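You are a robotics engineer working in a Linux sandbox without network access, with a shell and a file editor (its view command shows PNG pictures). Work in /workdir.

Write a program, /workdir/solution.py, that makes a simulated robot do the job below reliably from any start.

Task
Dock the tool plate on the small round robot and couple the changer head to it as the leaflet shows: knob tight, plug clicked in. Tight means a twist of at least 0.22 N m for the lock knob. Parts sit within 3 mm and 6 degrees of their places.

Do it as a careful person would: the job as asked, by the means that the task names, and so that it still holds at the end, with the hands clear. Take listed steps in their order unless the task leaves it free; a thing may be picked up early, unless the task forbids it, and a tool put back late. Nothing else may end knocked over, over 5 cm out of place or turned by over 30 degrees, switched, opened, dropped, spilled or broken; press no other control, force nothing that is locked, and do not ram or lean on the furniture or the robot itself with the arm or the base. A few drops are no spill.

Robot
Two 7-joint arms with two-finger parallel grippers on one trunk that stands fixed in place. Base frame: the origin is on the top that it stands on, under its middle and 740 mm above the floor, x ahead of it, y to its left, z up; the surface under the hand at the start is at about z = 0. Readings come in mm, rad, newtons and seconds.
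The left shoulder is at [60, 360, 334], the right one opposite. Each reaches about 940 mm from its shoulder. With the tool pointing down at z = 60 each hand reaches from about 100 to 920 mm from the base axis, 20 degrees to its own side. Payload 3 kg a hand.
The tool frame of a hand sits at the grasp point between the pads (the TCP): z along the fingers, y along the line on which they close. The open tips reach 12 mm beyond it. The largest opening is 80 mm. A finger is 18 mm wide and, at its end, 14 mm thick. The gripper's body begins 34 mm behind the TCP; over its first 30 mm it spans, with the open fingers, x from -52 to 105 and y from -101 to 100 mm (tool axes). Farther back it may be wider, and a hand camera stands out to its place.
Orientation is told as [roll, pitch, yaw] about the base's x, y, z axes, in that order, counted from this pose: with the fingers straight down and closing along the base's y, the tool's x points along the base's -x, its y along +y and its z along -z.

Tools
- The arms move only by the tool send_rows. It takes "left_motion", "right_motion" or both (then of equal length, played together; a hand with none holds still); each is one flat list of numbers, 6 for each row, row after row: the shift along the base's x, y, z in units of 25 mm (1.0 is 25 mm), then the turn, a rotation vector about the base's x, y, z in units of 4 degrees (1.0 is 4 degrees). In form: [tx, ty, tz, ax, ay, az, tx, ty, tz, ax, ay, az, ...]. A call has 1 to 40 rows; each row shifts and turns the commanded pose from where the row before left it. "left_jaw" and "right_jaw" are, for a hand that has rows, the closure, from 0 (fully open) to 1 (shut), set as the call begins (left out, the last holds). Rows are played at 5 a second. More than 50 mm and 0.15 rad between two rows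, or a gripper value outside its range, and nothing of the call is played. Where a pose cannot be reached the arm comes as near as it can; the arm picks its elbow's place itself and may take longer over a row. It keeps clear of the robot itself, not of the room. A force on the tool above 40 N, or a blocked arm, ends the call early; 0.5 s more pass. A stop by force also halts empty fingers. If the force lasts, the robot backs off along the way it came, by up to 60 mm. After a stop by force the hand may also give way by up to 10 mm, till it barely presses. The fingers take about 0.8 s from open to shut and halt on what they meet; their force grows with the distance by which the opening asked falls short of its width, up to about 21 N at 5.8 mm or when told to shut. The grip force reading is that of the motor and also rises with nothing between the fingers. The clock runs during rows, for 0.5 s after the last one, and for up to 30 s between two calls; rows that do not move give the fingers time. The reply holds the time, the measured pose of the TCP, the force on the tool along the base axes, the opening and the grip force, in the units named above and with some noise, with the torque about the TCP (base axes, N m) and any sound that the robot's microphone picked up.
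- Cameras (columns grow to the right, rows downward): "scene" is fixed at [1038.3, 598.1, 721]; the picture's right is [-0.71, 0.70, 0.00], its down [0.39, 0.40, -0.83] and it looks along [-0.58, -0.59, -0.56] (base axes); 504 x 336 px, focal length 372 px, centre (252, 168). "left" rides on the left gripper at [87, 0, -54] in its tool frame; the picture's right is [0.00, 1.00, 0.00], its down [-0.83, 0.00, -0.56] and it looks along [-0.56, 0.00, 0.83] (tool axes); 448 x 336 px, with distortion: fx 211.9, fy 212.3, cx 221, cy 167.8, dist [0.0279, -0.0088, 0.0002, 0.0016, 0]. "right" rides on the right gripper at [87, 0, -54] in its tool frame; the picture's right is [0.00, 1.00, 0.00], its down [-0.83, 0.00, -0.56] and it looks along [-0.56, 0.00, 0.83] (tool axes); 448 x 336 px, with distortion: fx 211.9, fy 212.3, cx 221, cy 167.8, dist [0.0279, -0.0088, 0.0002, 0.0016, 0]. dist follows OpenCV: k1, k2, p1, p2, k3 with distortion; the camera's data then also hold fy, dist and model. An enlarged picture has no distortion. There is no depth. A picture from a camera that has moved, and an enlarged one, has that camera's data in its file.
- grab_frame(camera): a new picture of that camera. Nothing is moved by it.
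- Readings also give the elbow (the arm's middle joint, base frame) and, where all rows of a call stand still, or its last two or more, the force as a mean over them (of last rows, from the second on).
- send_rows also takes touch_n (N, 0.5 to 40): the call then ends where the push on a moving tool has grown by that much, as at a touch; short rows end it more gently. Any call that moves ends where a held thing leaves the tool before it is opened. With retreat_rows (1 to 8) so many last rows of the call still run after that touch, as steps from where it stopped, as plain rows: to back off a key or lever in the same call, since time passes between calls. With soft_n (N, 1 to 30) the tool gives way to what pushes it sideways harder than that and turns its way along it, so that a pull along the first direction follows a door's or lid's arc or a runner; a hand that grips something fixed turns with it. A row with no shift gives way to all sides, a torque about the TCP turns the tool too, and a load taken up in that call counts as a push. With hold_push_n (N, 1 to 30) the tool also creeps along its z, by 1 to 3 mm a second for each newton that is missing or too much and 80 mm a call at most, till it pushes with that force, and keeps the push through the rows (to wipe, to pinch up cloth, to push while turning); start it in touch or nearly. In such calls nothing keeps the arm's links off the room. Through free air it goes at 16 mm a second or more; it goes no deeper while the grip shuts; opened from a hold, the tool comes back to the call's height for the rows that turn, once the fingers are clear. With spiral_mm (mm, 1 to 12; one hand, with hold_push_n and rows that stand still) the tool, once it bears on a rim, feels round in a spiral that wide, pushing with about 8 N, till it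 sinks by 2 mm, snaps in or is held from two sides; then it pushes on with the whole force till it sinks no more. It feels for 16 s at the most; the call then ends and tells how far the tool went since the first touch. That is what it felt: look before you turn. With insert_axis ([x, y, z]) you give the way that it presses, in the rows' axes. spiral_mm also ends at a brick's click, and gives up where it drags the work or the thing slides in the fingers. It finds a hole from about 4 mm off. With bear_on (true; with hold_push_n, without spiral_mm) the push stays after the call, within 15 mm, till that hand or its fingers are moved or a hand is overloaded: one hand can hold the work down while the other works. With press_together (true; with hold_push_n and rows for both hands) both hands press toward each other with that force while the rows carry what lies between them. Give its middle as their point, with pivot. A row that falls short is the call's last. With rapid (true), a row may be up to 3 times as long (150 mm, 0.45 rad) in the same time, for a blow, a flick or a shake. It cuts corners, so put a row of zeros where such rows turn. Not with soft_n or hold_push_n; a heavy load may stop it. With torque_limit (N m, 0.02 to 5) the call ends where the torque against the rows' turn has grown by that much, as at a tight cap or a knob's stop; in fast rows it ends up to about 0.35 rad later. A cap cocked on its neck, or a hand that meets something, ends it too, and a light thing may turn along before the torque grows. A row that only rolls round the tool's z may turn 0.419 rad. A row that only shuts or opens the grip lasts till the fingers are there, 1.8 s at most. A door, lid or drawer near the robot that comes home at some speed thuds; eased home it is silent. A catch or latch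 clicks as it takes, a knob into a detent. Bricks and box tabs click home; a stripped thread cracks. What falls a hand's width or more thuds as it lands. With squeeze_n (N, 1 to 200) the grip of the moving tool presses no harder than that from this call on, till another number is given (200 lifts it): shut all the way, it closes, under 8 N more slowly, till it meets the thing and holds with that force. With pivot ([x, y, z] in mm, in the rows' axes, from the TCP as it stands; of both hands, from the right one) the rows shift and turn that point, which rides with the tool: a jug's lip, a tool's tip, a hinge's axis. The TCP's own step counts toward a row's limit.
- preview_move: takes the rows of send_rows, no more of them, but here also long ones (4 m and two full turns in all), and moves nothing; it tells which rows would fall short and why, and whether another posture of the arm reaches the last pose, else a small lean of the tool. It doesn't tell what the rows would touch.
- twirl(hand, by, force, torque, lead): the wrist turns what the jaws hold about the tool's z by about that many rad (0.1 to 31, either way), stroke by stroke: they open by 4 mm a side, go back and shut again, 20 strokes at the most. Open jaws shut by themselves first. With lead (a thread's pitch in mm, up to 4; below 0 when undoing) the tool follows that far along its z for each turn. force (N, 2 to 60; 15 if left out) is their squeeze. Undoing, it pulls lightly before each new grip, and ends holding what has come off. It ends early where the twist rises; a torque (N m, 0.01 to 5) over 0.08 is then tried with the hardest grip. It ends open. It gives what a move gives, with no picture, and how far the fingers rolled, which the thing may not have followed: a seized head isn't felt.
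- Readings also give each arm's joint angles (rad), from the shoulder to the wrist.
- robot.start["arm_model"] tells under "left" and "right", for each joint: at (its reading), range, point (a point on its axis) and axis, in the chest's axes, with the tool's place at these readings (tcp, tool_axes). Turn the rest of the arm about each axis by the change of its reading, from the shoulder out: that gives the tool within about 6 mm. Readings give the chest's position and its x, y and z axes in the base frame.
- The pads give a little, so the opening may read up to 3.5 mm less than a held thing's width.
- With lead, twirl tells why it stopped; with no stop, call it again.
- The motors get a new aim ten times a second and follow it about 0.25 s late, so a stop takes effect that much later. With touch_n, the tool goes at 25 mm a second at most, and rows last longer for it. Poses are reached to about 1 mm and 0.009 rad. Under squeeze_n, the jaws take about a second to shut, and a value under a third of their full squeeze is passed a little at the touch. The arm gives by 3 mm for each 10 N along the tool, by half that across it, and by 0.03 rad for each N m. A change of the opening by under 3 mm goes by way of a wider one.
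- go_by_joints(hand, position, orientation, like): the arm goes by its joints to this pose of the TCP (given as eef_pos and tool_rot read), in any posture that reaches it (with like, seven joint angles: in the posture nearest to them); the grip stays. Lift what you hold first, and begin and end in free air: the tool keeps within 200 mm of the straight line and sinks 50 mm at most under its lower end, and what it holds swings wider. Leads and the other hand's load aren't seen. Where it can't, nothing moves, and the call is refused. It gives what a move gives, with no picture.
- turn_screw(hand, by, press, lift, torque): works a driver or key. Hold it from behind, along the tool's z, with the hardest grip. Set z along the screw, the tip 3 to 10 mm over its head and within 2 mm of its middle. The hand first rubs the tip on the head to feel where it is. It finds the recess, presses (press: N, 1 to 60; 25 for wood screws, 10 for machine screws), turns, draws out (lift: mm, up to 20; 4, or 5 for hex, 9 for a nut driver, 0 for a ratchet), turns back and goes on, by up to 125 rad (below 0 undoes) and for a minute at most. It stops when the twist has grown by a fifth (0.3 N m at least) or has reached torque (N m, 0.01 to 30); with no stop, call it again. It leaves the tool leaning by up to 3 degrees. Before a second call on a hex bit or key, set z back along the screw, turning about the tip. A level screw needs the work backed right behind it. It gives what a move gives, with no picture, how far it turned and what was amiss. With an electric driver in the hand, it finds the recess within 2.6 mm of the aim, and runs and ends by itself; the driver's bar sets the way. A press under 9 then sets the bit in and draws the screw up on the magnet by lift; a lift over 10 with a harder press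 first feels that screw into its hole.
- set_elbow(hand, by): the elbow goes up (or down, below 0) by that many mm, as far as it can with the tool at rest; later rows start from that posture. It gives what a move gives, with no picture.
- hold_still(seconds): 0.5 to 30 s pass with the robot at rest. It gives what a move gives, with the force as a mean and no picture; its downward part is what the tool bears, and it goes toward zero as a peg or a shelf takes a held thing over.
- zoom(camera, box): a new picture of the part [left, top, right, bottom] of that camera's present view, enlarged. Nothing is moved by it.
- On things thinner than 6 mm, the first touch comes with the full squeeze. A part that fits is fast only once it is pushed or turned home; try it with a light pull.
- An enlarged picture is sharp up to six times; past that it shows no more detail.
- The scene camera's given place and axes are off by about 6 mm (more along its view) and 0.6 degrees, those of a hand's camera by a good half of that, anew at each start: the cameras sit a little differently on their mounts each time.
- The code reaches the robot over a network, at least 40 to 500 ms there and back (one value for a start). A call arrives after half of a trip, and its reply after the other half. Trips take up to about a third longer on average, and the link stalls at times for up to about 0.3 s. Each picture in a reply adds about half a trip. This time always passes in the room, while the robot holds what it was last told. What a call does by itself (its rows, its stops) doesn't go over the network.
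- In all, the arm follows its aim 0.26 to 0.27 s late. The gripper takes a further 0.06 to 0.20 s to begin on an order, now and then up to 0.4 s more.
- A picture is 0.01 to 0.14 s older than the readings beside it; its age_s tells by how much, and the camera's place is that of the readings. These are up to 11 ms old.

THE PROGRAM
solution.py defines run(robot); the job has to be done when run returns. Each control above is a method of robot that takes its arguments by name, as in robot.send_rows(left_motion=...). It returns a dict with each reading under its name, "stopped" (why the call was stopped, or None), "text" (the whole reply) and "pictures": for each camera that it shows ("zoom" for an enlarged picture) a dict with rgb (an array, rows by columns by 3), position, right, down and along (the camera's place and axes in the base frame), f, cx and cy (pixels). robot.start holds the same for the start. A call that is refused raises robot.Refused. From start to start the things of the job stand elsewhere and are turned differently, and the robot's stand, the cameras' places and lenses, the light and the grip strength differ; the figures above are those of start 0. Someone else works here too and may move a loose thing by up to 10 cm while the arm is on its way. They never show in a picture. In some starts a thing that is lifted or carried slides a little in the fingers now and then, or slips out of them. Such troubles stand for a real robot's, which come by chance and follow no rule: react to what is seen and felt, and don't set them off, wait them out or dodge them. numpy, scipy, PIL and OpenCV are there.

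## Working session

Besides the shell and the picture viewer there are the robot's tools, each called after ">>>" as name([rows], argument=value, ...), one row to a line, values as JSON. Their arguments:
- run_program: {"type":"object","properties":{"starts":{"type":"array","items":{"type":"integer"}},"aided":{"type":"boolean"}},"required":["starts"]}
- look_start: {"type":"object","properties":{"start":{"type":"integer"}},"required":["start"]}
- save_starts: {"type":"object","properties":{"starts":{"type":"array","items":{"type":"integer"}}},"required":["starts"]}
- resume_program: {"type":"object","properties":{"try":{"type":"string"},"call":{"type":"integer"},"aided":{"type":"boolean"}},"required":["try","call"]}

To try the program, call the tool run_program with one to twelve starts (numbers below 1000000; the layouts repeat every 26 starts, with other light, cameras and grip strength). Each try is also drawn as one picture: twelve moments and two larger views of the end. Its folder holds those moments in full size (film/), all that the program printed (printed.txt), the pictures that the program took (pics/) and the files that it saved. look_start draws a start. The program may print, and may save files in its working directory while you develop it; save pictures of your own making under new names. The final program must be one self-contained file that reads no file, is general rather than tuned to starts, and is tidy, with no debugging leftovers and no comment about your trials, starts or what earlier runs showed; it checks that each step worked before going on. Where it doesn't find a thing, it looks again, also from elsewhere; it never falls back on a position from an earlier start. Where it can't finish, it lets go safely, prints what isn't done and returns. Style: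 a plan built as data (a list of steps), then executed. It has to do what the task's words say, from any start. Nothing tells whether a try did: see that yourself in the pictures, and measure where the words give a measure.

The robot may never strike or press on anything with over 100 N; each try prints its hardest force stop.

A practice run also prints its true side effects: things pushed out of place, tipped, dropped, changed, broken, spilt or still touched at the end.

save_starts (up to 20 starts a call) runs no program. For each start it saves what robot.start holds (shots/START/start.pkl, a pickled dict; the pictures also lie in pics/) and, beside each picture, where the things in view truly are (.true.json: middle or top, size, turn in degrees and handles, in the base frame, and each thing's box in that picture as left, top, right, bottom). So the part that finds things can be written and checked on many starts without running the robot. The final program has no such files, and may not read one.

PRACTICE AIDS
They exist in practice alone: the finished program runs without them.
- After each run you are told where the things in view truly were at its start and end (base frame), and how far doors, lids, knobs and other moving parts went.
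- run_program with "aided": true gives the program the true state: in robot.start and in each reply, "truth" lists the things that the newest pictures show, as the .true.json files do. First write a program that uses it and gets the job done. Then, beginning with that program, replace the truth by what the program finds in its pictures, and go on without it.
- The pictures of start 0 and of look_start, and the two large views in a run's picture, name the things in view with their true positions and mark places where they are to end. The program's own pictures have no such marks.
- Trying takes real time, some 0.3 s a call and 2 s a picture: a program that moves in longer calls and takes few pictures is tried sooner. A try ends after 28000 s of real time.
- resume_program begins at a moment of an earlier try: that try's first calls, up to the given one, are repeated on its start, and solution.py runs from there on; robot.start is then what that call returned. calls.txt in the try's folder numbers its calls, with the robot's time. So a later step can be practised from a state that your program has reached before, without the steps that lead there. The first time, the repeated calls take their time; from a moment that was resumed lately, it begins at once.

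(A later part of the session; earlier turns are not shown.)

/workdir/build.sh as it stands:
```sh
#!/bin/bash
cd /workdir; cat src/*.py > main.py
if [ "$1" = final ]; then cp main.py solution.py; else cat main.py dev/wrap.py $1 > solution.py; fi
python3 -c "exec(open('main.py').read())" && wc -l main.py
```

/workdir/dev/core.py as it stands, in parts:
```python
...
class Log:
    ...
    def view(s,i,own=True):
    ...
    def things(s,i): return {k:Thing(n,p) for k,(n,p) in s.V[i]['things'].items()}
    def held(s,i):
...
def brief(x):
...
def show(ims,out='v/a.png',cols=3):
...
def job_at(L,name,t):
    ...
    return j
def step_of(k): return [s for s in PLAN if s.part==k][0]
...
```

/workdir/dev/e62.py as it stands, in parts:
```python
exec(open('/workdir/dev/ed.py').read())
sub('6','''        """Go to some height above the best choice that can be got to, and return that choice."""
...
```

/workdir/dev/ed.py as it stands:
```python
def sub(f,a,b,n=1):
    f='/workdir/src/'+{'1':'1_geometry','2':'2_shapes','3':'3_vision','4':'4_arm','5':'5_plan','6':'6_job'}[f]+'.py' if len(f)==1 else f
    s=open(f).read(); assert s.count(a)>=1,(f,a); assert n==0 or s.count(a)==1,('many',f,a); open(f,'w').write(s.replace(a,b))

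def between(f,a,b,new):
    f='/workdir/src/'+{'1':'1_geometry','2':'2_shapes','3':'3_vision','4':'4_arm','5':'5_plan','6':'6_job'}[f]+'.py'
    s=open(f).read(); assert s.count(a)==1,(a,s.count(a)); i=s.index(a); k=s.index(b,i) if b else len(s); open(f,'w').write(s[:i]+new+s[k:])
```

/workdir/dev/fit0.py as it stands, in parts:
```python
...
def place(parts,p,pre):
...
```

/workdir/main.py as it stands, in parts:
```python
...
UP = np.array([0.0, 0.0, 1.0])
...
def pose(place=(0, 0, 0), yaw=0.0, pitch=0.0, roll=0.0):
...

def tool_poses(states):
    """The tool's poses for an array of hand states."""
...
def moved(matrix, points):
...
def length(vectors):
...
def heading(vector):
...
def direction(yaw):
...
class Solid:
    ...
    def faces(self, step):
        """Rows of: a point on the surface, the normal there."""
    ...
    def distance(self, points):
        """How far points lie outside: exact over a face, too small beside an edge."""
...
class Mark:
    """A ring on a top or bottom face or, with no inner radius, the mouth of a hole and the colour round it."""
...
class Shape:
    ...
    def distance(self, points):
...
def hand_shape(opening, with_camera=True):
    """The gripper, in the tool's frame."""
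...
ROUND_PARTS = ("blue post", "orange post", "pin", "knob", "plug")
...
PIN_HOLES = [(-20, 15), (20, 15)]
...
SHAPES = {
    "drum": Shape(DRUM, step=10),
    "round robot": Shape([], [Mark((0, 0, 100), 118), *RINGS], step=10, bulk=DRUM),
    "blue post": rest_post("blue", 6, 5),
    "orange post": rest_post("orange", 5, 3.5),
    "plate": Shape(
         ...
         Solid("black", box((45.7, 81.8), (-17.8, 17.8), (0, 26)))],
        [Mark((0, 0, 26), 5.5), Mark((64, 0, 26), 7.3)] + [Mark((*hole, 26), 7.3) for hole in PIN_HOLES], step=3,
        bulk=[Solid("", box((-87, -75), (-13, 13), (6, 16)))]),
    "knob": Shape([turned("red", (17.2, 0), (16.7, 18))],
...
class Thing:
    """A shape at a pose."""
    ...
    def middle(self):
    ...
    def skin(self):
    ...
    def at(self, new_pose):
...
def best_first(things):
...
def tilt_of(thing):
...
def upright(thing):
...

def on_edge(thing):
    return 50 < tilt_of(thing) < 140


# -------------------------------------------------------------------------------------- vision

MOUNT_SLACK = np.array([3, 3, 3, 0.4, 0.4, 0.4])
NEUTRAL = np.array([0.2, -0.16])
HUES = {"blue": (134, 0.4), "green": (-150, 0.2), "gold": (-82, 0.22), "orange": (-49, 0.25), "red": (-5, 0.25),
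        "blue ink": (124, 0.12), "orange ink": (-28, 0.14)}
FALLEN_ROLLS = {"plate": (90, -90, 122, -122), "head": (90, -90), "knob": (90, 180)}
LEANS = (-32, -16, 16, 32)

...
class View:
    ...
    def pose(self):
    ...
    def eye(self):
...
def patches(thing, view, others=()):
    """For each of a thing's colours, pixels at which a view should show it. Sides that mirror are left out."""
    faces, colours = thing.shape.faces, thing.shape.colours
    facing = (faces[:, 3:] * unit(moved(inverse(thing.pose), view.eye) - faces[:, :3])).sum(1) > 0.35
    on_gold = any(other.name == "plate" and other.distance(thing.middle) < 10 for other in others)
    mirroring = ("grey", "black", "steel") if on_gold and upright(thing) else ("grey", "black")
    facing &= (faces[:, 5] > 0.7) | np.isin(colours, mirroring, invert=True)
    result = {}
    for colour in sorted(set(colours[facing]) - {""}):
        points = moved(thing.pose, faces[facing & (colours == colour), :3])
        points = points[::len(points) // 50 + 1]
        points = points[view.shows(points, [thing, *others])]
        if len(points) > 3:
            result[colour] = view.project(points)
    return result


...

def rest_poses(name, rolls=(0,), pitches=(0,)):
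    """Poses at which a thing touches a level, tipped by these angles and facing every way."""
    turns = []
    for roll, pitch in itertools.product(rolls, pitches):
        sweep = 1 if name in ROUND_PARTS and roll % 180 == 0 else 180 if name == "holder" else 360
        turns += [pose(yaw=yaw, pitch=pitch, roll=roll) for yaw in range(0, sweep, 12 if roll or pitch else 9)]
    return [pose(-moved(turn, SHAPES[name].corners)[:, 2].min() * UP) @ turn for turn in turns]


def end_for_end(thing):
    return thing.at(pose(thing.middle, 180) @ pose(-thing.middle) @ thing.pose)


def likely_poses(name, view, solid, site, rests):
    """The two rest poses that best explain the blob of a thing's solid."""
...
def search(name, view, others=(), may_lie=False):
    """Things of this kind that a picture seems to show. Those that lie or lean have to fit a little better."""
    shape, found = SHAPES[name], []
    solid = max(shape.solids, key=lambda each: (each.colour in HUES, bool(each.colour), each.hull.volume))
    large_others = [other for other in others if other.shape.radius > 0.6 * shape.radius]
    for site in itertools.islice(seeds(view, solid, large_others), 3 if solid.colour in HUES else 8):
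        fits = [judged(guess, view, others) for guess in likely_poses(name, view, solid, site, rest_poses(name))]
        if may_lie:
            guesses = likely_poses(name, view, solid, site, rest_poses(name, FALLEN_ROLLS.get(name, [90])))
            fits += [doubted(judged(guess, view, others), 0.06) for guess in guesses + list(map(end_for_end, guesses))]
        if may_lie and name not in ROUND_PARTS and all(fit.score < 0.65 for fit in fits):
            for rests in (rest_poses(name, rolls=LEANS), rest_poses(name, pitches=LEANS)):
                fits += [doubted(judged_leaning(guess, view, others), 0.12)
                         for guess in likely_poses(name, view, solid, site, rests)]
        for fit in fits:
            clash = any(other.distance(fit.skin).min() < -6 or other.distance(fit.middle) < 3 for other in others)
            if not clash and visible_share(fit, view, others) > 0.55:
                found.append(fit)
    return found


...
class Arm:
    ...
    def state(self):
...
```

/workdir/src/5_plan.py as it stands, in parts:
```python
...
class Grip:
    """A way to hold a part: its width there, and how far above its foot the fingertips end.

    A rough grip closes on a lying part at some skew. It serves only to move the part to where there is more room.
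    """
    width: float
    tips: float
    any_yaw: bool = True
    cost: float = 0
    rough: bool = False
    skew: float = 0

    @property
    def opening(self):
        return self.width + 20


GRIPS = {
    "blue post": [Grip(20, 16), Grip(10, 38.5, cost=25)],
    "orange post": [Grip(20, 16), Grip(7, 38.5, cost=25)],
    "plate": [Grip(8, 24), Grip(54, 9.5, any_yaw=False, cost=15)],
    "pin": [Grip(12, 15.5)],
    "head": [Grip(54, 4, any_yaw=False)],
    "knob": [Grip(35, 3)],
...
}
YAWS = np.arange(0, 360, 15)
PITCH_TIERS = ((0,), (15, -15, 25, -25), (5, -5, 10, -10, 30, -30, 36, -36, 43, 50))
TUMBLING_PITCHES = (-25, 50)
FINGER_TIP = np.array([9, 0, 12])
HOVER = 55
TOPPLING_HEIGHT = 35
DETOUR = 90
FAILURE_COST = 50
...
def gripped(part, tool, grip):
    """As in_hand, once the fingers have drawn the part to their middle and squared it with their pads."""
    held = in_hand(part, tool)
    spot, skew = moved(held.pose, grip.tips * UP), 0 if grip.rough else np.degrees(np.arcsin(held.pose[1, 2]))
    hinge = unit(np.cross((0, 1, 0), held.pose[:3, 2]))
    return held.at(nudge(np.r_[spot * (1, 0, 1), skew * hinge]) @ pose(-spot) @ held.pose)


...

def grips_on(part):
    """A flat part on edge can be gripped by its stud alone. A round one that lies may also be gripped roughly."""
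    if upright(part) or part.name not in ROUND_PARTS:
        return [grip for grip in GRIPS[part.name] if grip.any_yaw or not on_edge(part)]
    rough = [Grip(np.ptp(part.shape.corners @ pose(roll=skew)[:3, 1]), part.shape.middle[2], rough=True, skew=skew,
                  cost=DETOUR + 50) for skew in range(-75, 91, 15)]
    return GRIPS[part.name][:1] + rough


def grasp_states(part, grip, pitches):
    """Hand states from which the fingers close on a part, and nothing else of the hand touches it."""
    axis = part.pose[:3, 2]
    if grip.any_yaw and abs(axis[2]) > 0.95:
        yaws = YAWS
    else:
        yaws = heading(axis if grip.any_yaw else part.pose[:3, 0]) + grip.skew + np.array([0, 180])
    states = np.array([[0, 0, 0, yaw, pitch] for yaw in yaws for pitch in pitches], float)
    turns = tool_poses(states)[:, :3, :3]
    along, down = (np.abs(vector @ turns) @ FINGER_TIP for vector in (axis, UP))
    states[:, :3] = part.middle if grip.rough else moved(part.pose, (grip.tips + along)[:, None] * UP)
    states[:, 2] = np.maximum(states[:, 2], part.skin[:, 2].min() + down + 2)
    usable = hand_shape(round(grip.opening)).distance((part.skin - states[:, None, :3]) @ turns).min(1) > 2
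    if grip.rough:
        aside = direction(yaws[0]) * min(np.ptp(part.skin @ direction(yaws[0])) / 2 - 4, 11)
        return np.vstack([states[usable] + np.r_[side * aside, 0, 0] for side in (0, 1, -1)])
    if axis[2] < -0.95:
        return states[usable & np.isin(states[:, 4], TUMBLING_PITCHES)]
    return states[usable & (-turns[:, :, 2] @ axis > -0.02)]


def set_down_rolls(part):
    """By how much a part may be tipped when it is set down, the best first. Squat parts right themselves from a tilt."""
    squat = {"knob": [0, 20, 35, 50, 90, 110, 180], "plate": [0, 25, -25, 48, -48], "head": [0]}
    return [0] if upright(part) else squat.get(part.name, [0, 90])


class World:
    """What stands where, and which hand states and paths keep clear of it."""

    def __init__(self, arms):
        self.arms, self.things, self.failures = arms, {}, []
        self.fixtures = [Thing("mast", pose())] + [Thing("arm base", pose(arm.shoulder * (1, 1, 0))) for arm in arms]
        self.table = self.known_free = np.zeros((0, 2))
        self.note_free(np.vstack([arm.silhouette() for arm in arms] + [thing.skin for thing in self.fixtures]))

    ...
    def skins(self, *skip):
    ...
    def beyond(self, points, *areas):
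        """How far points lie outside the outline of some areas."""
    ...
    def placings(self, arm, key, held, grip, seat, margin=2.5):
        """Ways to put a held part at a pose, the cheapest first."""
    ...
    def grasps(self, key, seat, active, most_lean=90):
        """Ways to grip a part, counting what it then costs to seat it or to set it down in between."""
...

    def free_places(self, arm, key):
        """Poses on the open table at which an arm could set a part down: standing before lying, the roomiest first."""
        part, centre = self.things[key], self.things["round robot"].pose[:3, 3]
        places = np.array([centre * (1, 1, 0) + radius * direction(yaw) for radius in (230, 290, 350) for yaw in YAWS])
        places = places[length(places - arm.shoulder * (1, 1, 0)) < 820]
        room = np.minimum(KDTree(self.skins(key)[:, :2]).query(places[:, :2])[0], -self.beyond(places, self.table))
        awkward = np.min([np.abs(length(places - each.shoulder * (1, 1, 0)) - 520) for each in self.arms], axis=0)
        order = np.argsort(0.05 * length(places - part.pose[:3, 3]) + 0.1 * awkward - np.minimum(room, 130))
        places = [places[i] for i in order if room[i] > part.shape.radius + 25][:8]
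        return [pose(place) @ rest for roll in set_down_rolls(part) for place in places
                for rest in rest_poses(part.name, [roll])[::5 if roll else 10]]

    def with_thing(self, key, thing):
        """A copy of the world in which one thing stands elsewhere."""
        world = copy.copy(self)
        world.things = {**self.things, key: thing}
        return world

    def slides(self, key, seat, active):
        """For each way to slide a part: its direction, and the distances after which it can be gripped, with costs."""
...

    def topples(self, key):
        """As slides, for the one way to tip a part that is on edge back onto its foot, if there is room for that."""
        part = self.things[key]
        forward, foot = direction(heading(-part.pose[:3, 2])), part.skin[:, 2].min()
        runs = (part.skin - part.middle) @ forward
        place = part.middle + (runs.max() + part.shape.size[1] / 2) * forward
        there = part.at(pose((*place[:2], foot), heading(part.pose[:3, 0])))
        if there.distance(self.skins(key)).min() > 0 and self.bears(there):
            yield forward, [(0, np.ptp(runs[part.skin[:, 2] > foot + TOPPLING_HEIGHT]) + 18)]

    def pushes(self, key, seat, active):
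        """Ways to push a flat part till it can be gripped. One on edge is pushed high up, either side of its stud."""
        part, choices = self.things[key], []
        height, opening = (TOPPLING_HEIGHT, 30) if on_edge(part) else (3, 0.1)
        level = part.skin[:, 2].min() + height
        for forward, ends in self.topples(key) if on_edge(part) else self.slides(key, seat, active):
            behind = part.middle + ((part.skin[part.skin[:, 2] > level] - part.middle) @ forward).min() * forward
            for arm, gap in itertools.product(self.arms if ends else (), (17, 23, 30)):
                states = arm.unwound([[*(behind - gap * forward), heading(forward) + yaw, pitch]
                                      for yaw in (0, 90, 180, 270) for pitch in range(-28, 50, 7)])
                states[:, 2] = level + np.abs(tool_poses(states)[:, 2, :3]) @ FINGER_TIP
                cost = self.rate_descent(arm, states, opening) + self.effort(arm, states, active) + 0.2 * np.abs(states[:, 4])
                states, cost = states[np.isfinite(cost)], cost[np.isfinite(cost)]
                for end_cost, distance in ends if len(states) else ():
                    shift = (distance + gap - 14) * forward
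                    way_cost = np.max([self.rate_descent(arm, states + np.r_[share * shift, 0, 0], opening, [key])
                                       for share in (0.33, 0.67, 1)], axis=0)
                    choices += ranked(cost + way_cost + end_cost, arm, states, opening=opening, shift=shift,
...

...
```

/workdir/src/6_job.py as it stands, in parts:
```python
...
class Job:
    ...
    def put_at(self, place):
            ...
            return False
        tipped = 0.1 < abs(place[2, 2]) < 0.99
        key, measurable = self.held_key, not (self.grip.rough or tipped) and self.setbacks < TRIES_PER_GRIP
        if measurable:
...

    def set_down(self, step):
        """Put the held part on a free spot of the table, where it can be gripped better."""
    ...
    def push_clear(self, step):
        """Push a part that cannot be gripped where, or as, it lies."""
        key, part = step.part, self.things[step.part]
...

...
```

>>> run_program(starts=[184,185,186,191,193,196], aided=true)

```text
start 184: the program ran to its end; ended at 498 s after 250 calls; force stops 0; side effects: none; picture: runs/029_start184/film.png
truly, at the start (base frame, mm): blue rest post middle [525.0, 357.0, 25.0], turned -151.0 degrees; orange rest post middle [241.0, 66.0, 25.0], turned -159.0 degrees; oval tool plate middle [348.0, -291.0, 27.0], turned -128.0 degrees; guide pin middle [498.0, 124.0, 18.0], turned 18.0 degrees; guide pin middle [343.0, 352.0, 18.0], turned 138.0 degrees; changer head middle [575.0, -292.0, 13.0], turned -57.0 degrees; lock knob middle [144.0, 34.0, 9.0], turned 85.0 degrees; code plug middle [551.0, 134.0, 22.0], turned -10.0 degrees; small round robot middle [430.0, -50.0, 50.0], turned -90.0 degrees; peg holder middle [410.0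, 220.0, 9.0], turned -90.0 degrees; leaflet middle [715.0, 309.0, 133.0], turned -93.0 degrees
truly, at the end (base frame, mm): blue rest post middle [525.0, 357.0, 25.0], turned -151.0 degrees; orange rest post middle [241.0, 66.0, 25.0], turned -159.0 degrees; oval tool plate middle [348.0, -291.0, 27.0], turned -128.0 degrees; guide pin middle [498.0, 124.0, 18.0], turned 18.0 degrees; guide pin middle [343.0, 352.0, 18.0], turned 138.0 degrees; changer head middle [572.0, -301.0, 13.0], turned 0.0 degrees; lock knob middle [144.0, 34.0, 9.0], turned 85.0 degrees; code plug middle [551.0, 134.0, 22.0], turned -10.0 degrees; small round robot middle [430.0, -50.0, 50.0], turned -90.0 degrees; leaflet middle [715.0, 309.0, 133.0], turned -93.0 degrees
TEST head
fetch 0 True 38 s
 dropped [([516.0, -225.0, 13.0], 0)]
fetch 1 True 62 s
 dropped [([528.0, -290.0, 13.0], 0)]
fetch 2 True 18 s
 dropped [([544.0, -168.0, 13.0], 180)]
head: no good grip on the head
fetch 3 True 211 s
cpu 185 s 278 MB

start 185: the program ran to its end; ended at 311 s after 208 calls; force stops 0; side effects: none; picture: runs/029_start185/film.png
truly, at the start (base frame, mm): blue rest post middle [689.0, 96.0, 25.0], turned -78.0 degrees; orange rest post middle [754.0, -186.0, 25.0], turned -28.0 degrees; oval tool plate middle [507.0, 152.0, 27.0], turned -153.0 degrees; guide pin middle [757.0, -137.0, 18.0], turned -165.0 degrees; guide pin middle [776.0, 49.0, 18.0], turned -31.0 degrees; changer head middle [269.0, -46.0, 13.0], turned 54.0 degrees; lock knob middle [672.0, -208.0, 9.0], turned 147.0 degrees; code plug middle [620.0, 123.0, 22.0], turned -131.0 degrees; small round robot middle [500.0, -80.0, 50.0], turned -180.0 degrees; leaflet middle [741.0, -386.0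, 133.0], turned -173.0 degrees; peg holder middle [770.0, -60.0, 9.0], turned -180.0 degrees
truly, at the end (base frame, mm): blue rest post middle [689.0, 96.0, 25.0], turned -78.0 degrees; orange rest post middle [754.0, -186.0, 25.0], turned -28.0 degrees; oval tool plate middle [519.0, 151.0, 27.0], turned -153.0 degrees; guide pin middle [757.0, -137.0, 18.0], turned -165.0 degrees; guide pin middle [776.0, 49.0, 18.0], turned -31.0 degrees; changer head middle [292.0, 125.0, 13.0], turned 0.0 degrees; lock knob middle [672.0, -208.0, 9.0], turned 147.0 degrees; code plug middle [620.0, 123.0, 22.0], turned -131.0 degrees; small round robot middle [500.0, -80.0, 50.0], turned -180.0 degrees; leaflet middle [741.0, -386.0, 133.0], turned -173.0 degrees
TEST head
fetch 0 True 32 s
 dropped [([294.0, 155.0, 13.0], 0)]
head: the head is not where it was
fetch 1 True 49 s
 dropped [([345.0, 175.0, 13.0], 0)]
fetch 2 True 20 s
 dropped [([335.0, 146.0, 13.0], 0)]
fetch 3 True 22 s
cpu 72 s 278 MB

start 186: the program ran to its end; ended at 313 s after 201 calls; force stops 0; side effects: none; picture: runs/029_start186/film.png
truly, at the start (base frame, mm): blue rest post middle [499.0, -17.0, 25.0], turned -69.0 degrees; orange rest post middle [173.0, -120.0, 25.0], turned 177.0 degrees; oval tool plate middle [320.0, -400.0, 27.0], turned -75.0 degrees; guide pin middle [252.0, 43.0, 18.0], turned 161.0 degrees; guide pin middle [490.0, 146.0, 18.0], turned 177.0 degrees; changer head middle [489.0, -487.0, 13.0], turned -37.0 degrees; lock knob middle [150.0, -192.0, 9.0], turned 64.0 degrees; code plug middle [440.0, 59.0, 22.0], turned 35.0 degrees; leaflet middle [669.0, -50.0, 133.0], turned -103.0 degrees; small round robot middle [380.0, -200.0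, 50.0], turned -90.0 degrees; peg holder middle [360.0, 70.0, 9.0], turned -90.0 degrees
truly, at the end (base frame, mm): blue rest post middle [499.0, -17.0, 25.0], turned -69.0 degrees; orange rest post middle [173.0, -120.0, 25.0], turned 177.0 degrees; oval tool plate middle [320.0, -400.0, 27.0], turned -75.0 degrees; guide pin middle [252.0, 43.0, 18.0], turned 161.0 degrees; guide pin middle [490.0, 146.0, 18.0], turned 177.0 degrees; changer head middle [585.0, -405.0, 13.0], turned 0.0 degrees; lock knob middle [150.0, -192.0, 9.0], turned 64.0 degrees; code plug middle [440.0, 59.0, 22.0], turned 35.0 degrees; peg holder middle [360.0, 70.0, 9.0], turned -90.0 degrees; small round robot middle [380.0, -200.0, 50.0], turned -90.0 degrees; leaflet middle [669.0, -50.0, 133.0], turned -103.0 degrees
TEST head
head: the head has left the fingers
head: the head is not where it was
fetch 0 True 68 s
 dropped [([564.0, -389.0, 13.0], 0)]
fetch 1 True 19 s
 dropped [([620.0, -365.0, 13.0], 0)]
fetch 2 True 23 s
drop: the head has left the fingers
 dropped [([578.0, -389.0, 13.0], 0)]
fetch 3 True 23 s
cpu 73 s 279 MB

start 191: the program ran to its end; ended at 282 s after 171 calls; force stops 0; side effects: none; picture: runs/029_start191/film.png
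truly, at the start (base frame, mm): blue rest post middle [523.0, 64.0, 25.0], turned 165.0 degrees; orange rest post middle [163.0, 193.0, 25.0], turned -150.0 degrees; oval tool plate middle [285.0, -369.0, 27.0], turned -168.0 degrees; changer head middle [478.0, -333.0, 13.0], turned 23.0 degrees; lock knob middle [133.0, -187.0, 9.0], turned -165.0 degrees; code plug middle [168.0, -8.0, 22.0], turned -176.0 degrees; leaflet middle [661.0, 45.0, 133.0], turned -88.0 degrees; small round robot middle [380.0, -100.0, 50.0], turned -90.0 degrees
truly, at the end (base frame, mm): blue rest post middle [523.0, 64.0, 25.0], turned 165.0 degrees; orange rest post middle [163.0, 193.0, 25.0], turned -150.0 degrees; oval tool plate middle [285.0, -369.0, 27.0], turned -168.0 degrees; changer head middle [553.0, -404.0, 13.0], turned 0.0 degrees; lock knob middle [133.0, -187.0, 9.0], turned -165.0 degrees; code plug middle [168.0, -8.0, 22.0], turned -176.0 degrees; leaflet middle [661.0, 45.0, 133.0], turned -88.0 degrees; peg holder middle [360.0, 170.0, 9.0], turned -90.0 degrees; small round robot middle [380.0, -100.0, 50.0], turned -90.0 degrees
TEST head
fetch 0 True 37 s
 dropped [([614.0, -302.0, 13.0], 0)]
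head: the head is not where it was
fetch 1 True 38 s
drop: the head has left the fingers
 dropped [([578.0, -391.0, 13.0], 0)]
fetch 2 True 23 s
 dropped [([486.0, -393.0, 13.0], 0)]
fetch 3 True 24 s
cpu 69 s 278 MB

start 193: the program ran to its end; ended at 259 s after 237 calls; force stops 0; side effects: none; picture: runs/029_start193/film.png
truly, at the start (base frame, mm): blue rest post middle [488.0, 12.0, 25.0], turned 21.0 degrees; oval tool plate middle [285.0, -425.0, 27.0], turned -69.0 degrees; guide pin middle [255.0, -225.0, 18.0], turned -56.0 degrees; changer head middle [540.0, -367.0, 13.0], turned 10.0 degrees; lock knob middle [266.0, -23.0, 9.0], turned -102.0 degrees; code plug middle [537.0, 142.0, 22.0], turned -144.0 degrees; leaflet middle [706.0, 68.0, 133.0], turned -85.0 degrees; small round robot middle [430.0, -150.0, 50.0], turned -90.0 degrees; peg holder middle [410.0, 120.0, 9.0], turned -90.0 degrees
truly, at the end (base frame, mm): blue rest post middle [488.0, 12.0, 25.0], turned 21.0 degrees; oval tool plate middle [285.0, -425.0, 27.0], turned -69.0 degrees; guide pin middle [255.0, -225.0, 18.0], turned -56.0 degrees; changer head middle [573.0, -399.0, 13.0], turned 0.0 degrees; code plug middle [537.0, 142.0, 22.0], turned -144.0 degrees; small round robot middle [430.0, -150.0, 50.0], turned -90.0 degrees; leaflet middle [706.0, 68.0, 133.0], turned -85.0 degrees
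TEST head
fetch 0 True 39 s
 dropped [([687.0, -289.0, 13.0], 0)]
fetch 1 True 22 s
 dropped [([495.0, -357.0, 13.0], 180)]
fetch 2 True 25 s
no drop place
 dropped [([573.0, -398.0, 29.0], 179)]
fetch 3 True 0 s
hands free: no place to set the head down
cpu 74 s 284 MB

start 196: the program ran to its end; ended at 375 s after 199 calls; force stops 0; side effects: none; picture: runs/029_start196/film.png
truly, at the start (base frame, mm): blue rest post middle [377.0, 295.0, 25.0], turned 43.0 degrees; orange rest post middle [592.0, 139.0, 25.0], turned 99.0 degrees; oval tool plate middle [206.0, -302.0, 27.0], turned 33.0 degrees; guide pin middle [493.0, 7.0, 18.0], turned -44.0 degrees; guide pin middle [320.0, 53.0, 18.0], turned -61.0 degrees; changer head middle [542.0, -344.0, 13.0], turned -11.0 degrees; lock knob middle [251.0, -42.0, 9.0], turned 116.0 degrees; code plug middle [559.0, 220.0, 22.0], turned 47.0 degrees; small round robot middle [430.0, -150.0, 50.0], turned -90.0 degrees; leaflet middle [744.0, 159.0, 133.0], turned -93.0 degrees; peg holder middle [410.0, 120.0, 9.0], turned -90.0 degrees
truly, at the end (base frame, mm): blue rest post middle [377.0, 295.0, 25.0], turned 43.0 degrees; orange rest post middle [592.0, 139.0, 25.0], turned 99.0 degrees; oval tool plate middle [206.0, -302.0, 27.0], turned 33.0 degrees; guide pin middle [493.0, 7.0, 18.0], turned -44.0 degrees; guide pin middle [320.0, 53.0, 18.0], turned -61.0 degrees; changer head middle [573.0, -401.0, 13.0], turned 0.0 degrees; lock knob middle [251.0, -42.0, 9.0], turned 116.0 degrees; code plug middle [559.0, 220.0, 22.0], turned 47.0 degrees; small round robot middle [430.0, -150.0, 50.0], turned -90.0 degrees; leaflet middle [744.0, 159.0, 133.0], turned -93.0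 degrees
TEST head
fetch 0 True 42 s
 dropped [([527.0, -368.0, 13.0], 0)]
fetch 1 True 26 s
 dropped [([524.0, -400.0, 13.0], 0)]
fetch 2 True 28 s
 dropped [([543.0, -414.0, 13.0], 0)]
head: the head has left the fingers
fetch 3 True 59 s
cpu 69 s 275 MB
```

```bash
cd /workdir; cat > dev/a65.py <<'E'
exec(open('/workdir/dev/core.py').read())
ims=[]
for run in ('029_start184','029_start193','027_start159'):
    L=Log(run); n=0
    for i,v in enumerate(L.V):
        t=[x for x in (v['truth'] or []) if 'head' in x['name']]
        if t and t[0]['tilt']>170 and t[0]['centre'][2]<15 and v['tag'].endswith(('inspect','look_again')) and n<2:
            vw=L.view(i); T=L.things(i); h=T.get('head'); print(run,i,v['tag'],h and brief(h)); n+=1
            ims.append(cv2.resize(vw.rgb[...,::-1].astype(np.uint8),None,fx=1.2,fy=1.2))
show(ims[:6])
E
python3 dev/a65.py
```

```text
029_start184 43 fetch/find/inspect None
029_start184 44 fetch/push_clear/inspect head@[543.4, -168.3, -0.0] y-133.5 t0.0 s0.00
029_start193 34 fetch/find/inspect None
029_start193 35 fetch/pick/look_again head@[494.7, -355.8, -0.0] y127.2 t0.0 s0.00
027_start159 62 fetch/find/inspect None
027_start159 63 fetch/push_clear/inspect head@[707.2, -178.2, -0.0] y119.1 t0.0 s0.00
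```

View /workdir/v/a.png

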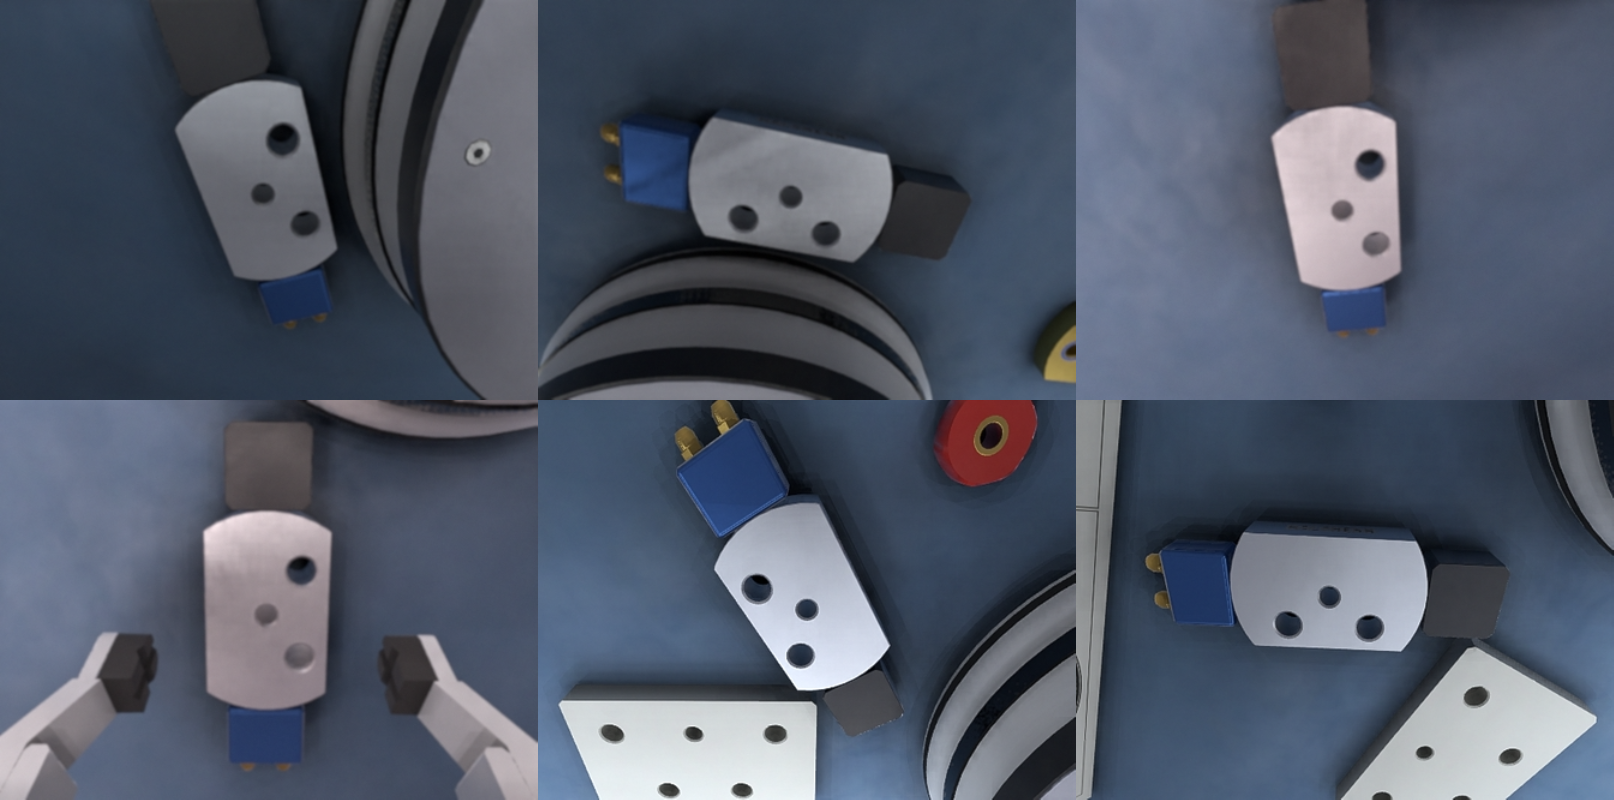

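```bash
cd /workdir; cp -r src src_029; cat > dev/e63.py <<'E'
exec(open('/workdir/dev/ed.py').read())
sub('2','''        [Mark((0, 0, 26), 5.5), Mark((64, 0, 26), 7.3)] + [Mark((*hole, 26), 7.3) for hole in PIN_HOLES], step=3,
        bulk=''','''        [Mark((64, 0, 26), 7.3)] + [Mark((0, 0, z), 5.5) for z in (0, 26)]
        + [Mark((*hole, z), 7.3) for hole in PIN_HOLES for z in (0, 26)], step=3,
        bulk=''')
sub('2','''def on_edge(thing):
    return 50 < tilt_of(thing) < 140
''','''def on_edge(thing):
    return 50 < tilt_of(thing) < 140


def on_end(thing):
    return thing.name == "head" and abs(thing.pose[2, 0]) > 0.95


def tipped(rolls=(), pitches=()):
    return [pose(roll=roll) for roll in rolls] + [pose(pitch=pitch) for pitch in pitches]
''')
sub('3','FALLEN_ROLLS = {"plate": (90, -90, 122, -122), "head": (90, -90), "knob": (90, 180)}\n','FALLEN = {"plate": tipped([90, -90, 122, -122]), "head": tipped([90, -90, 180], [90]), "knob": tipped([90, 180])}\n')
sub('3','facing &= (faces[:, 5] > 0.7) |','facing &= (faces[:, 3:] @ thing.pose[2, :3] > 0.7) |')
between('3','def rest_poses(','def end_for_end','''def rest_poses(name, tips=(np.eye(4),)):
    """Poses at which a thing touches a level, tipped in these ways and facing every way."""
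    turns = []
    for tip in tips:
        sweep = 1 if name in ROUND_PARTS and abs(tip[2, 2]) > 0.99 else 180 if name == "holder" else 360
        turns += [pose(yaw=yaw) @ tip for yaw in range(0, sweep, 9 if tip[2, 2] > 0.99 else 12)]
    return [pose(-moved(turn, SHAPES[name].corners)[:, 2].min() * UP) @ turn for turn in turns]


''')
sub('3','rest_poses(name, FALLEN_ROLLS.get(name, [90]))','rest_poses(name, FALLEN.get(name, tipped([90])))')
sub('3','(rest_poses(name, rolls=LEANS), rest_poses(name, pitches=LEANS))','(rest_poses(name, tipped(rolls=LEANS)), rest_poses(name, tipped(pitches=LEANS)))')
sub('5','''    A rough grip closes on a lying part at some skew. It serves only to move the part to where there is more room.
    """
    width: float
    tips: float
    any_yaw: bool = True
''','''    `across` is the part's axis along which the fingers close, unless they close on something round.
    A rough grip closes on a lying part at some skew. It serves only to move the part to where there is more room.
    """
    width: float
    tips: float
    across: int = None
''')
sub('5','Grip(54, 9.5, any_yaw=False, cost=15)','Grip(54, 9.5, across=1, cost=15)')
sub('5','[Grip(54, 4, any_yaw=False)]','[Grip(54, 4, across=1), Grip(26, 13, across=2)]')
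sub('5','TOPPLING_HEIGHT = 35\n','')
sub('5','YAWS = np.arange(0, 360, 15)\n','''SET_DOWN_TIPS = {"plate": tipped([0, 25, -25, 48, -48]), "head": tipped([0], [90]),
                 "knob": tipped([0, 20, 35, 50, 90, 110, 180])}
YAWS = np.arange(0, 360, 15)
''')
sub('5','''    spot, skew = moved(held.pose, grip.tips * UP), 0 if grip.rough else np.degrees(np.arcsin(held.pose[1, 2]))
''','''    spot = moved(held.pose, grip.tips * UP)
    skew = 0 if grip.rough or grip.across == 2 else np.degrees(np.arcsin(held.pose[1, 2]))
''')
between('5','def grips_on(part):','    rough = [Grip(','''def grips_on(part):
    """The grips in which the fingers close level. A round part that lies may also be gripped roughly."""
    if upright(part) or part.name not in ROUND_PARTS:
        steep_axis = 1 if abs(part.pose[2, 1]) > 0.6 else 2
        return [grip for grip in GRIPS[part.name] if grip.across != steep_axis]
''')
between('5','def grasp_states(part, grip, pitches):','class World:','''def grasp_states(part, grip, pitches):
    """Hand states from which the fingers close on a part, and nothing else of the hand touches it.

    For a fallen part, they are pitched so that the hand can turn it back, or stand the head on its flat end.
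    """
    axis, heights = part.pose[:3, 2], part.skin[:, 2]
    facing = heading(axis) + grip.skew if grip.across is None else heading(part.pose[:3, grip.across]) + 90
    yaws = YAWS if grip.across is None and abs(axis[2]) > 0.95 else (facing, facing + 180)
    states = np.array([[0, 0, 0, yaw, pitch] for yaw in yaws for pitch in pitches], float)
    if on_end(part):
        states[:, 4] += 90 * np.sign(np.cos(np.radians(states[:, 3] - heading(axis))))
    turns = tool_poses(states)[:, :3, :3]
    along, down = (np.abs(vector @ turns) @ FINGER_TIP for vector in (axis, UP))
    if grip.rough or grip.across == 2:
        states[:, :3] = np.r_[part.middle[:2], max(part.middle[2], heights.max() - FINGER_TIP[2])]
    else:
        states[:, :3] = moved(part.pose, (grip.tips + along)[:, None] * UP)
    states[:, 2] = np.maximum(states[:, 2], heights.min() + down + 2)
    usable = hand_shape(round(grip.opening)).distance((part.skin - states[:, None, :3]) @ turns).min(1) > 2
    if grip.rough:
        aside = direction(facing) * min(np.ptp(part.skin @ direction(facing)) / 2 - 4, 11)
        return np.vstack([states[usable] + np.r_[side * aside, 0, 0] for side in (0, 1, -1)])
    if part.name == "head" and (grip.across == 2 or axis[2] < -0.5):
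        return states[usable & (turns[:, :, 2] @ part.pose[:3, 0] > 0.4)]
    if axis[2] < -0.95:
        return states[usable & np.isin(states[:, 4], TUMBLING_PITCHES)]
    return states[usable & (turns[:, :, 2] @ axis < 0.02) & (turns[:, 2, 2] < -0.2)]


''')
between('5','    def free_places(self, arm, key):','    def with_thing','''    def free_places(self, arm, key):
        """Poses on the open table at which an arm could set a part down: the most upright first, then the roomiest.

        The plate and the knob right themselves from a tilt.
        """
        part, centre = self.things[key], self.things["round robot"].pose[:3, 3] * (1, 1, 0)
        places = np.array([centre + radius * direction(yaw) for radius in (230, 290, 350, 410) for yaw in YAWS])
        places = places[length(places - arm.shoulder * (1, 1, 0)) < 820]
        room = np.minimum(KDTree(self.skins(key)[:, :2]).query(places[:, :2])[0], -self.beyond(places, self.table))
        awkward = np.min([np.abs(length(places - each.shoulder * (1, 1, 0)) - 520) for each in self.arms], axis=0)
        order = np.argsort(0.05 * length(places - part.pose[:3, 3]) + 0.1 * awkward - np.minimum(room, 130))
        places = [places[i] for i in order if room[i] > min(part.shape.radius + 25, 100)][:8]
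        tips = tipped([0]) if upright(part) else SET_DOWN_TIPS.get(part.name, tipped([0, 90]))
        return [pose(place) @ rest for tip in tips for place in places
                for rest in rest_poses(part.name, [tip])[::10 if tip[2, 2] > 0.99 else 5]]

''')
between('5','    def topples(self, key):','            behind = ','''    def pushes(self, key, seat, active):
        """Ways to push a flat part, low down and with shut fingers, till it can be gripped."""
        part, choices, opening = self.things[key], [], 0.1
        level = part.skin[:, 2].min() + 3
        for forward, ends in self.slides(key, seat, active):
''')
sub('6','''        tipped = 0.1 < abs(place[2, 2]) < 0.99
        key, measurable = self.held_key, not (self.grip.rough or tipped) and''','''        unsteady = 0.1 < abs(place[2, 2]) < 0.99
        key, measurable = self.held_key, not (self.grip.rough or unsteady) and''')
sub('6','"""Push a part that cannot be gripped where, or as, it lies."""','"""Push a part that cannot be gripped where it lies."""')
E
python3 dev/e63.py; ./build.sh; grep -n "any_yaw\|set_down_rolls\|FALLEN_ROLLS" src/*.py
cat > dev/a66.py <<'E'
exec(open('/workdir/dev/core.py').read())
for run in ('029_start184','029_start193','027_start159','027_start166','027_start160'):
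    L=Log(run); n=0
    for i,v in enumerate(L.V):
        t=[x for x in (v['truth'] or []) if 'head' in x['name']]
        if t and (t[0]['centre'][2]<15 or t[0]['tilt']>80) and v['tag'].endswith(('inspect',)) and n<7:
            vw=L.view(i); T=L.things(i); T.pop('head',None); n+=1
            F=best_first(search('head',vw,list(T.values()),True)); ups=[f for f in F if upright(f)][:1]; oth=[f for f in F if not upright(f)][:1]
            print(run,i,t[0]['centre'],t[0]['tilt'],[(f.middle.round().tolist(),round(tilt_of(f)),round(f.score,2)) for f in ups+oth])
E
python3 dev/a66.py
```

```text
2180 main.py
029_start184 27 [516.0, -225.0, 13.0] 0 [([517.0, -225.0, 13.0], 0, np.float32(0.7)), ([517.0, -225.0, 13.0], 180, np.float32(0.49))]
029_start184 28 [520.0, -242.0, 13.0] 0 [([520.0, -242.0, 13.0], 0, np.float32(0.69)), ([520.0, -242.0, 13.0], 180, np.float32(0.33))]
029_start184 29 [528.0, -294.0, 13.0] 0 [([528.0, -294.0, 13.0], 0, np.float32(0.72)), ([528.0, -294.0, 13.0], 180, np.float32(0.48))]
029_start184 36 [528.0, -290.0, 13.0] 0 [([527.0, -290.0, 13.0], 0, np.float32(0.79)), ([527.0, -290.0, 13.0], 180, np.float32(0.53))]
029_start184 43 [544.0, -168.0, 13.0] 180 [([544.0, -168.0, 13.0], 0, np.float32(0.55)), ([543.0, -168.0, 13.0], 180, np.float32(0.62))]
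029_start184 44 [550.0, -160.0, 13.0] 180 [([550.0, -159.0, 13.0], 0, np.float32(0.53)), ([550.0, -159.0, 13.0], 180, np.float32(0.62))]
029_start184 45 [587.0, -98.0, 13.0] 180 [([587.0, -97.0, 13.0], 0, np.float32(0.53)), ([587.0, -97.0, 13.0], 180, np.float32(0.55))]
029_start193 27 [687.0, -289.0, 13.0] 0 [([687.0, -289.0, 13.0], 0, np.float32(0.69)), ([687.0, -289.0, 13.0], 180, np.float32(0.51))]
029_start193 34 [495.0, -357.0, 13.0] 180 [([496.0, -358.0, 13.0], 0, np.float32(0.52)), ([496.0, -358.0, 13.0], 180, np.float32(0.64))]
027_start159 25 [269.0, -46.0, 13.0] 0 [([669.0, -18.0, 13.0], 0, np.float32(0.06))]
027_start159 30 [269.0, -46.0, 13.0] 0 [([362.0, 166.0, 27.0], 90, np.float32(0.02))]
027_start159 47 [269.0, -46.0, 13.0] 0 []
027_start159 62 [702.0, -170.0, 13.0] 180 [([703.0, -170.0, 13.0], 0, np.float32(0.63)), ([703.0, -170.0, 13.0], 180, np.float32(0.71))]
027_start159 63 [708.0, -189.0, 13.0] 180 [([709.0, -190.0, 13.0], 0, np.float32(0.62)), ([709.0, -190.0, 13.0], 180, np.float32(0.73))]
027_start159 64 [719.0, -224.0, 13.0] 180 [([719.0, -224.0, 13.0], 0, np.float32(0.42))]
027_start159 69 [719.0, -224.0, 13.0] 180 []
027_start166 53 [686.0, -30.0, 127.0] 90 [([715.0, -75.0, 153.0], 0, 0.09), ([701.0, -88.0, 224.0], 90, 0.12)]
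027_start166 62 [686.0, -30.0, 127.0] 90 [([694.0, -36.0, 113.0], 0, 0.23), ([686.0, -28.0, 127.0], 90, 0.44)]
027_start166 95 [686.0, -30.0, 127.0] 90 [([675.0, -22.0, 113.0], 0, 0.3), ([685.0, -30.0, 127.0], 90, 0.43)]
027_start166 134 [686.0, -30.0, 127.0] 90 [([675.0, -22.0, 113.0], 0, 0.28), ([684.0, -30.0, 127.0], 90, 0.43)]
027_start160 27 [489.0, -487.0, 13.0] 0 [([543.0, 93.0, 84.0], 90, np.float32(0.03))]
027_start160 32 [489.0, -487.0, 13.0] 0 [([533.0, -53.0, 84.0], 90, np.float32(0.01))]
027_start160 37 [489.0, -487.0, 13.0] 0 []
027_start160 42 [489.0, -487.0, 13.0] 0 []
027_start160 48 [489.0, -487.0, 13.0] 0 [([501.0, 60.0, 84.0], 90, np.float32(-0.04))]
027_start160 55 [489.0, -487.0, 13.0] 0 [([276.0, 8.0, 45.0], 43, 0.01)]
```

```bash
cd /workdir; cat > dev/e64.py <<'E'
exec(open('/workdir/dev/ed.py').read())
sub('3','''        if may_lie:
            guesses = likely_poses(name, view, solid, site, rest_poses(name, FALLEN.get(name, tipped([90]))))
''','''        for tip in FALLEN.get(name, tipped([90])) if may_lie else ():
            guesses = likely_poses(name, view, solid, site, rest_poses(name, [tip]))
''')
E
python3 dev/e64.py; time python3 dev/a66.py | grep -E " 180 \[| 90 \["
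cat > dev/a67.py <<'E'
exec(open('/workdir/dev/core.py').read())
for run,t in (('029_start184',150),('029_start193',150),('029_start185',150)):
  L=Log(run); j=job_at(L,'find',t); st=step_of('head'); w=j.world; c0=np.array({'029_start184':(540,-260,0),'029_start193':(520,-380,0),'029_start185':(300,140,0)}[run])
  for roll,k in ((180,3),(180,11),(90,5),(-90,18)):
    j.things['head']=Thing('head',pose(c0)@rest_poses('head',tipped([roll]))[k])
    for p in range(3):
        t0=time.time(); G=j.grasps(st,w); print(run[4:],roll,p,len(G),[(c.arm.side,round(c.cost),c.state.round().tolist(),c.grip.width,bool(c.direct)) for c in G[:1]],'%.1f'%(time.time()-t0))
        if not G or G[0].direct: break
        c=G[0]; j.arm=c.arm; j.grip=c.grip; j.held_key='head'; j.held=gripped(j.things['head'],tool_poses(c.state)[0],c.grip)
        def put(place):
            print('     put',brief(j.held.at(place)),w.placings(j.arm,'head',j.held,j.grip,place,.3)[0].state.round()); j.things['head']=j.held.at(place); return True
        j.put_at=put
        try: j.set_down(st)
        except Trouble as e: print(e); j.held=j.held_key=None; break
        j.held=j.held_key=None
E
python3 dev/a67.py
```

```text
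029_start184 43 [544.0, -168.0, 13.0] 180 [([544.0, -168.0, 13.0], 0, np.float32(0.55)), ([543.0, -168.0, 13.0], 180, np.float32(0.62))]
029_start184 44 [550.0, -160.0, 13.0] 180 [([550.0, -159.0, 13.0], 0, np.float32(0.53)), ([550.0, -159.0, 13.0], 180, np.float32(0.62))]
029_start184 45 [587.0, -98.0, 13.0] 180 [([587.0, -97.0, 13.0], 0, np.float32(0.53)), ([587.0, -97.0, 13.0], 180, np.float32(0.55))]
029_start193 34 [495.0, -357.0, 13.0] 180 [([496.0, -358.0, 13.0], 0, np.float32(0.52)), ([496.0, -358.0, 13.0], 180, np.float32(0.64))]
027_start159 62 [702.0, -170.0, 13.0] 180 [([703.0, -170.0, 13.0], 0, np.float32(0.63)), ([703.0, -170.0, 13.0], 180, np.float32(0.71))]
027_start159 63 [708.0, -189.0, 13.0] 180 [([709.0, -190.0, 13.0], 0, np.float32(0.62)), ([709.0, -190.0, 13.0], 180, np.float32(0.73))]
027_start159 64 [719.0, -224.0, 13.0] 180 [([719.0, -224.0, 13.0], 0, np.float32(0.42)), ([707.0, -229.0, 27.0], 90, np.float32(0.26))]
027_start159 69 [719.0, -224.0, 13.0] 180 []
027_start166 53 [686.0, -30.0, 127.0] 90 [([715.0, -75.0, 153.0], 0, 0.09), ([701.0, -88.0, 224.0], 90, 0.12)]
027_start166 62 [686.0, -30.0, 127.0] 90 [([694.0, -36.0, 113.0], 0, 0.23), ([686.0, -28.0, 127.0], 90, 0.44)]
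027_start166 95 [686.0, -30.0, 127.0] 90 [([675.0, -22.0, 113.0], 0, 0.3), ([685.0, -30.0, 127.0], 90, 0.43)]
027_start166 134 [686.0, -30.0, 127.0] 90 [([675.0, -22.0, 113.0], 0, 0.28), ([684.0, -30.0, 127.0], 90, 0.43)]
start184 180 0 6 [('right', 117, [540.0, -260.0, 17.0, 36.0, -25.0], 54, False)] 0.4
     put head@[574.5, -301.3, 81.8] y60.0 t90.0 s0.00 [ 579. -293.   82. -120.   65.]
start184 180 1 7 [('left', 52, [584.0, -285.0, 82.0, 60.0, 54.0], 54, True)] 0.4
start184 180 0 3 [('right', 106, [540.0, -260.0, 17.0, 132.0, -30.0], 54, False)] 0.2
     put head@[574.5, -301.3, 81.8] y60.0 t90.0 s0.00 [ 579. -293.   82. -120.   60.]
start184 180 1 7 [('left', 52, [584.0, -285.0, 82.0, 60.0, 54.0], 54, True)] 0.5
start184 90 0 5 [('right', 100, [550.0, -269.0, 41.0, 60.0, -25.0], 26, False)] 0.3
     put head@[574.5, -301.3, 81.8] y0.0 t90.0 s0.00 [ 588. -287.   84.   90.   65.]
start184 90 1 2 [('right', 24, [593.0, -301.0, 82.0, 180.0, -65.0], 54, True)] 0.2
start184 -90 0 5 [('right', 101, [550.0, -269.0, 41.0, 36.0, 25.0], 26, False)] 0.2
     put head@[574.5, -301.3, 81.8] y0.0 t90.0 s0.00 [ 588. -316.   84.   90.  -65.]
start184 -90 1 2 [('right', 24, [593.0, -301.0, 82.0, 180.0, -65.0], 54, True)] 0.2
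start193 180 0 2 [('right', 108, [520.0, -380.0, 17.0, 36.0, -30.0], 54, False)] 0.2
     put head@[575.7, -400.7, 81.8] y-120.0 t90.0 s0.00 [ 571. -409.   82.   60.   60.]
start193 180 1 3 [('right', 15, [566.0, -417.0, 82.0, 60.0, -65.0], 54, True)] 0.2
start193 180 0 3 [('right', 106, [520.0, -380.0, 17.0, 132.0, -30.0], 54, False)] 0.2
     put head@[575.7, -400.7, 81.8] y-120.0 t90.0 s0.00 [ 571. -409.   82.   60.   60.]
start193 180 1 3 [('right', 15, [566.0, -417.0, 82.0, 60.0, -65.0], 54, True)] 0.2
start193 90 0 5 [('right', 101, [530.0, -389.0, 41.0, 60.0, -25.0], 26, False)] 0.3
     put head@[575.7, -400.7, 81.8] y0.0 t90.0 s0.00 [ 589. -386.   84.   90.   65.]
start193 90 1 2 [('right', 20, [594.0, -401.0, 82.0, 180.0, -65.0], 54, True)] 0.2
start193 -90 0 5 [('right', 101, [530.0, -389.0, 41.0, 36.0, 25.0], 26, False)] 0.3
     put head@[575.7, -400.7, 81.8] y0.0 t90.0 s0.00 [ 589. -415.   84.   90.  -65.]
start193 -90 1 2 [('right', 20, [594.0, -401.0, 82.0, 180.0, -65.0], 54, True)] 0.2
start185 180 0 3 [('left', 112, [300.0, 140.0, 17.0, -144.0, 25.0], 54, False)] 0.2
     put head@[294.9, 125.0, 81.8] y180.0 t90.0 s0.00 [ 286.  125.   82. -180.  -65.]
start185 180 1 4 [('right', 38, [276.0, 125.0, 82.0, 180.0, 60.0], 54, True)] 0.4
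start185 180 0 6 [('left', 107, [300.0, 140.0, 17.0, -48.0, 25.0], 54, False)] 0.3
     put head@[294.9, 125.0, 81.8] y180.0 t90.0 s0.00 [ 286.  125.   82. -180.  -65.]
start185 180 1 4 [('right', 38, [276.0, 125.0, 82.0, 180.0, 60.0], 54, True)] 0.4
start185 90 0 6 [('left', 102, [310.0, 131.0, 41.0, -120.0, 30.0], 26, False)] 0.2
     put head@[294.9, 125.0, 81.8] y180.0 t90.0 s0.00 [ 282.  110.   84. -270.  -60.]
start185 90 1 4 [('right', 38, [276.0, 125.0, 82.0, 180.0, 60.0], 54, True)] 0.6
start185 -90 0 10 [('left', 101, [310.0, 131.0, 41.0, -144.0, -36.0], 26, False)] 0.4
     put head@[294.9, 125.0, 81.8] y0.0 t90.0 s0.00 [308. 110.  84. -90.  54.]
start185 -90 1 4 [('left', 28, [314.0, 125.0, 82.0, -180.0, -65.0], 54, True)] 0.3
real	3m53.552s
user	4m6.756s
sys	0m0.598s
```

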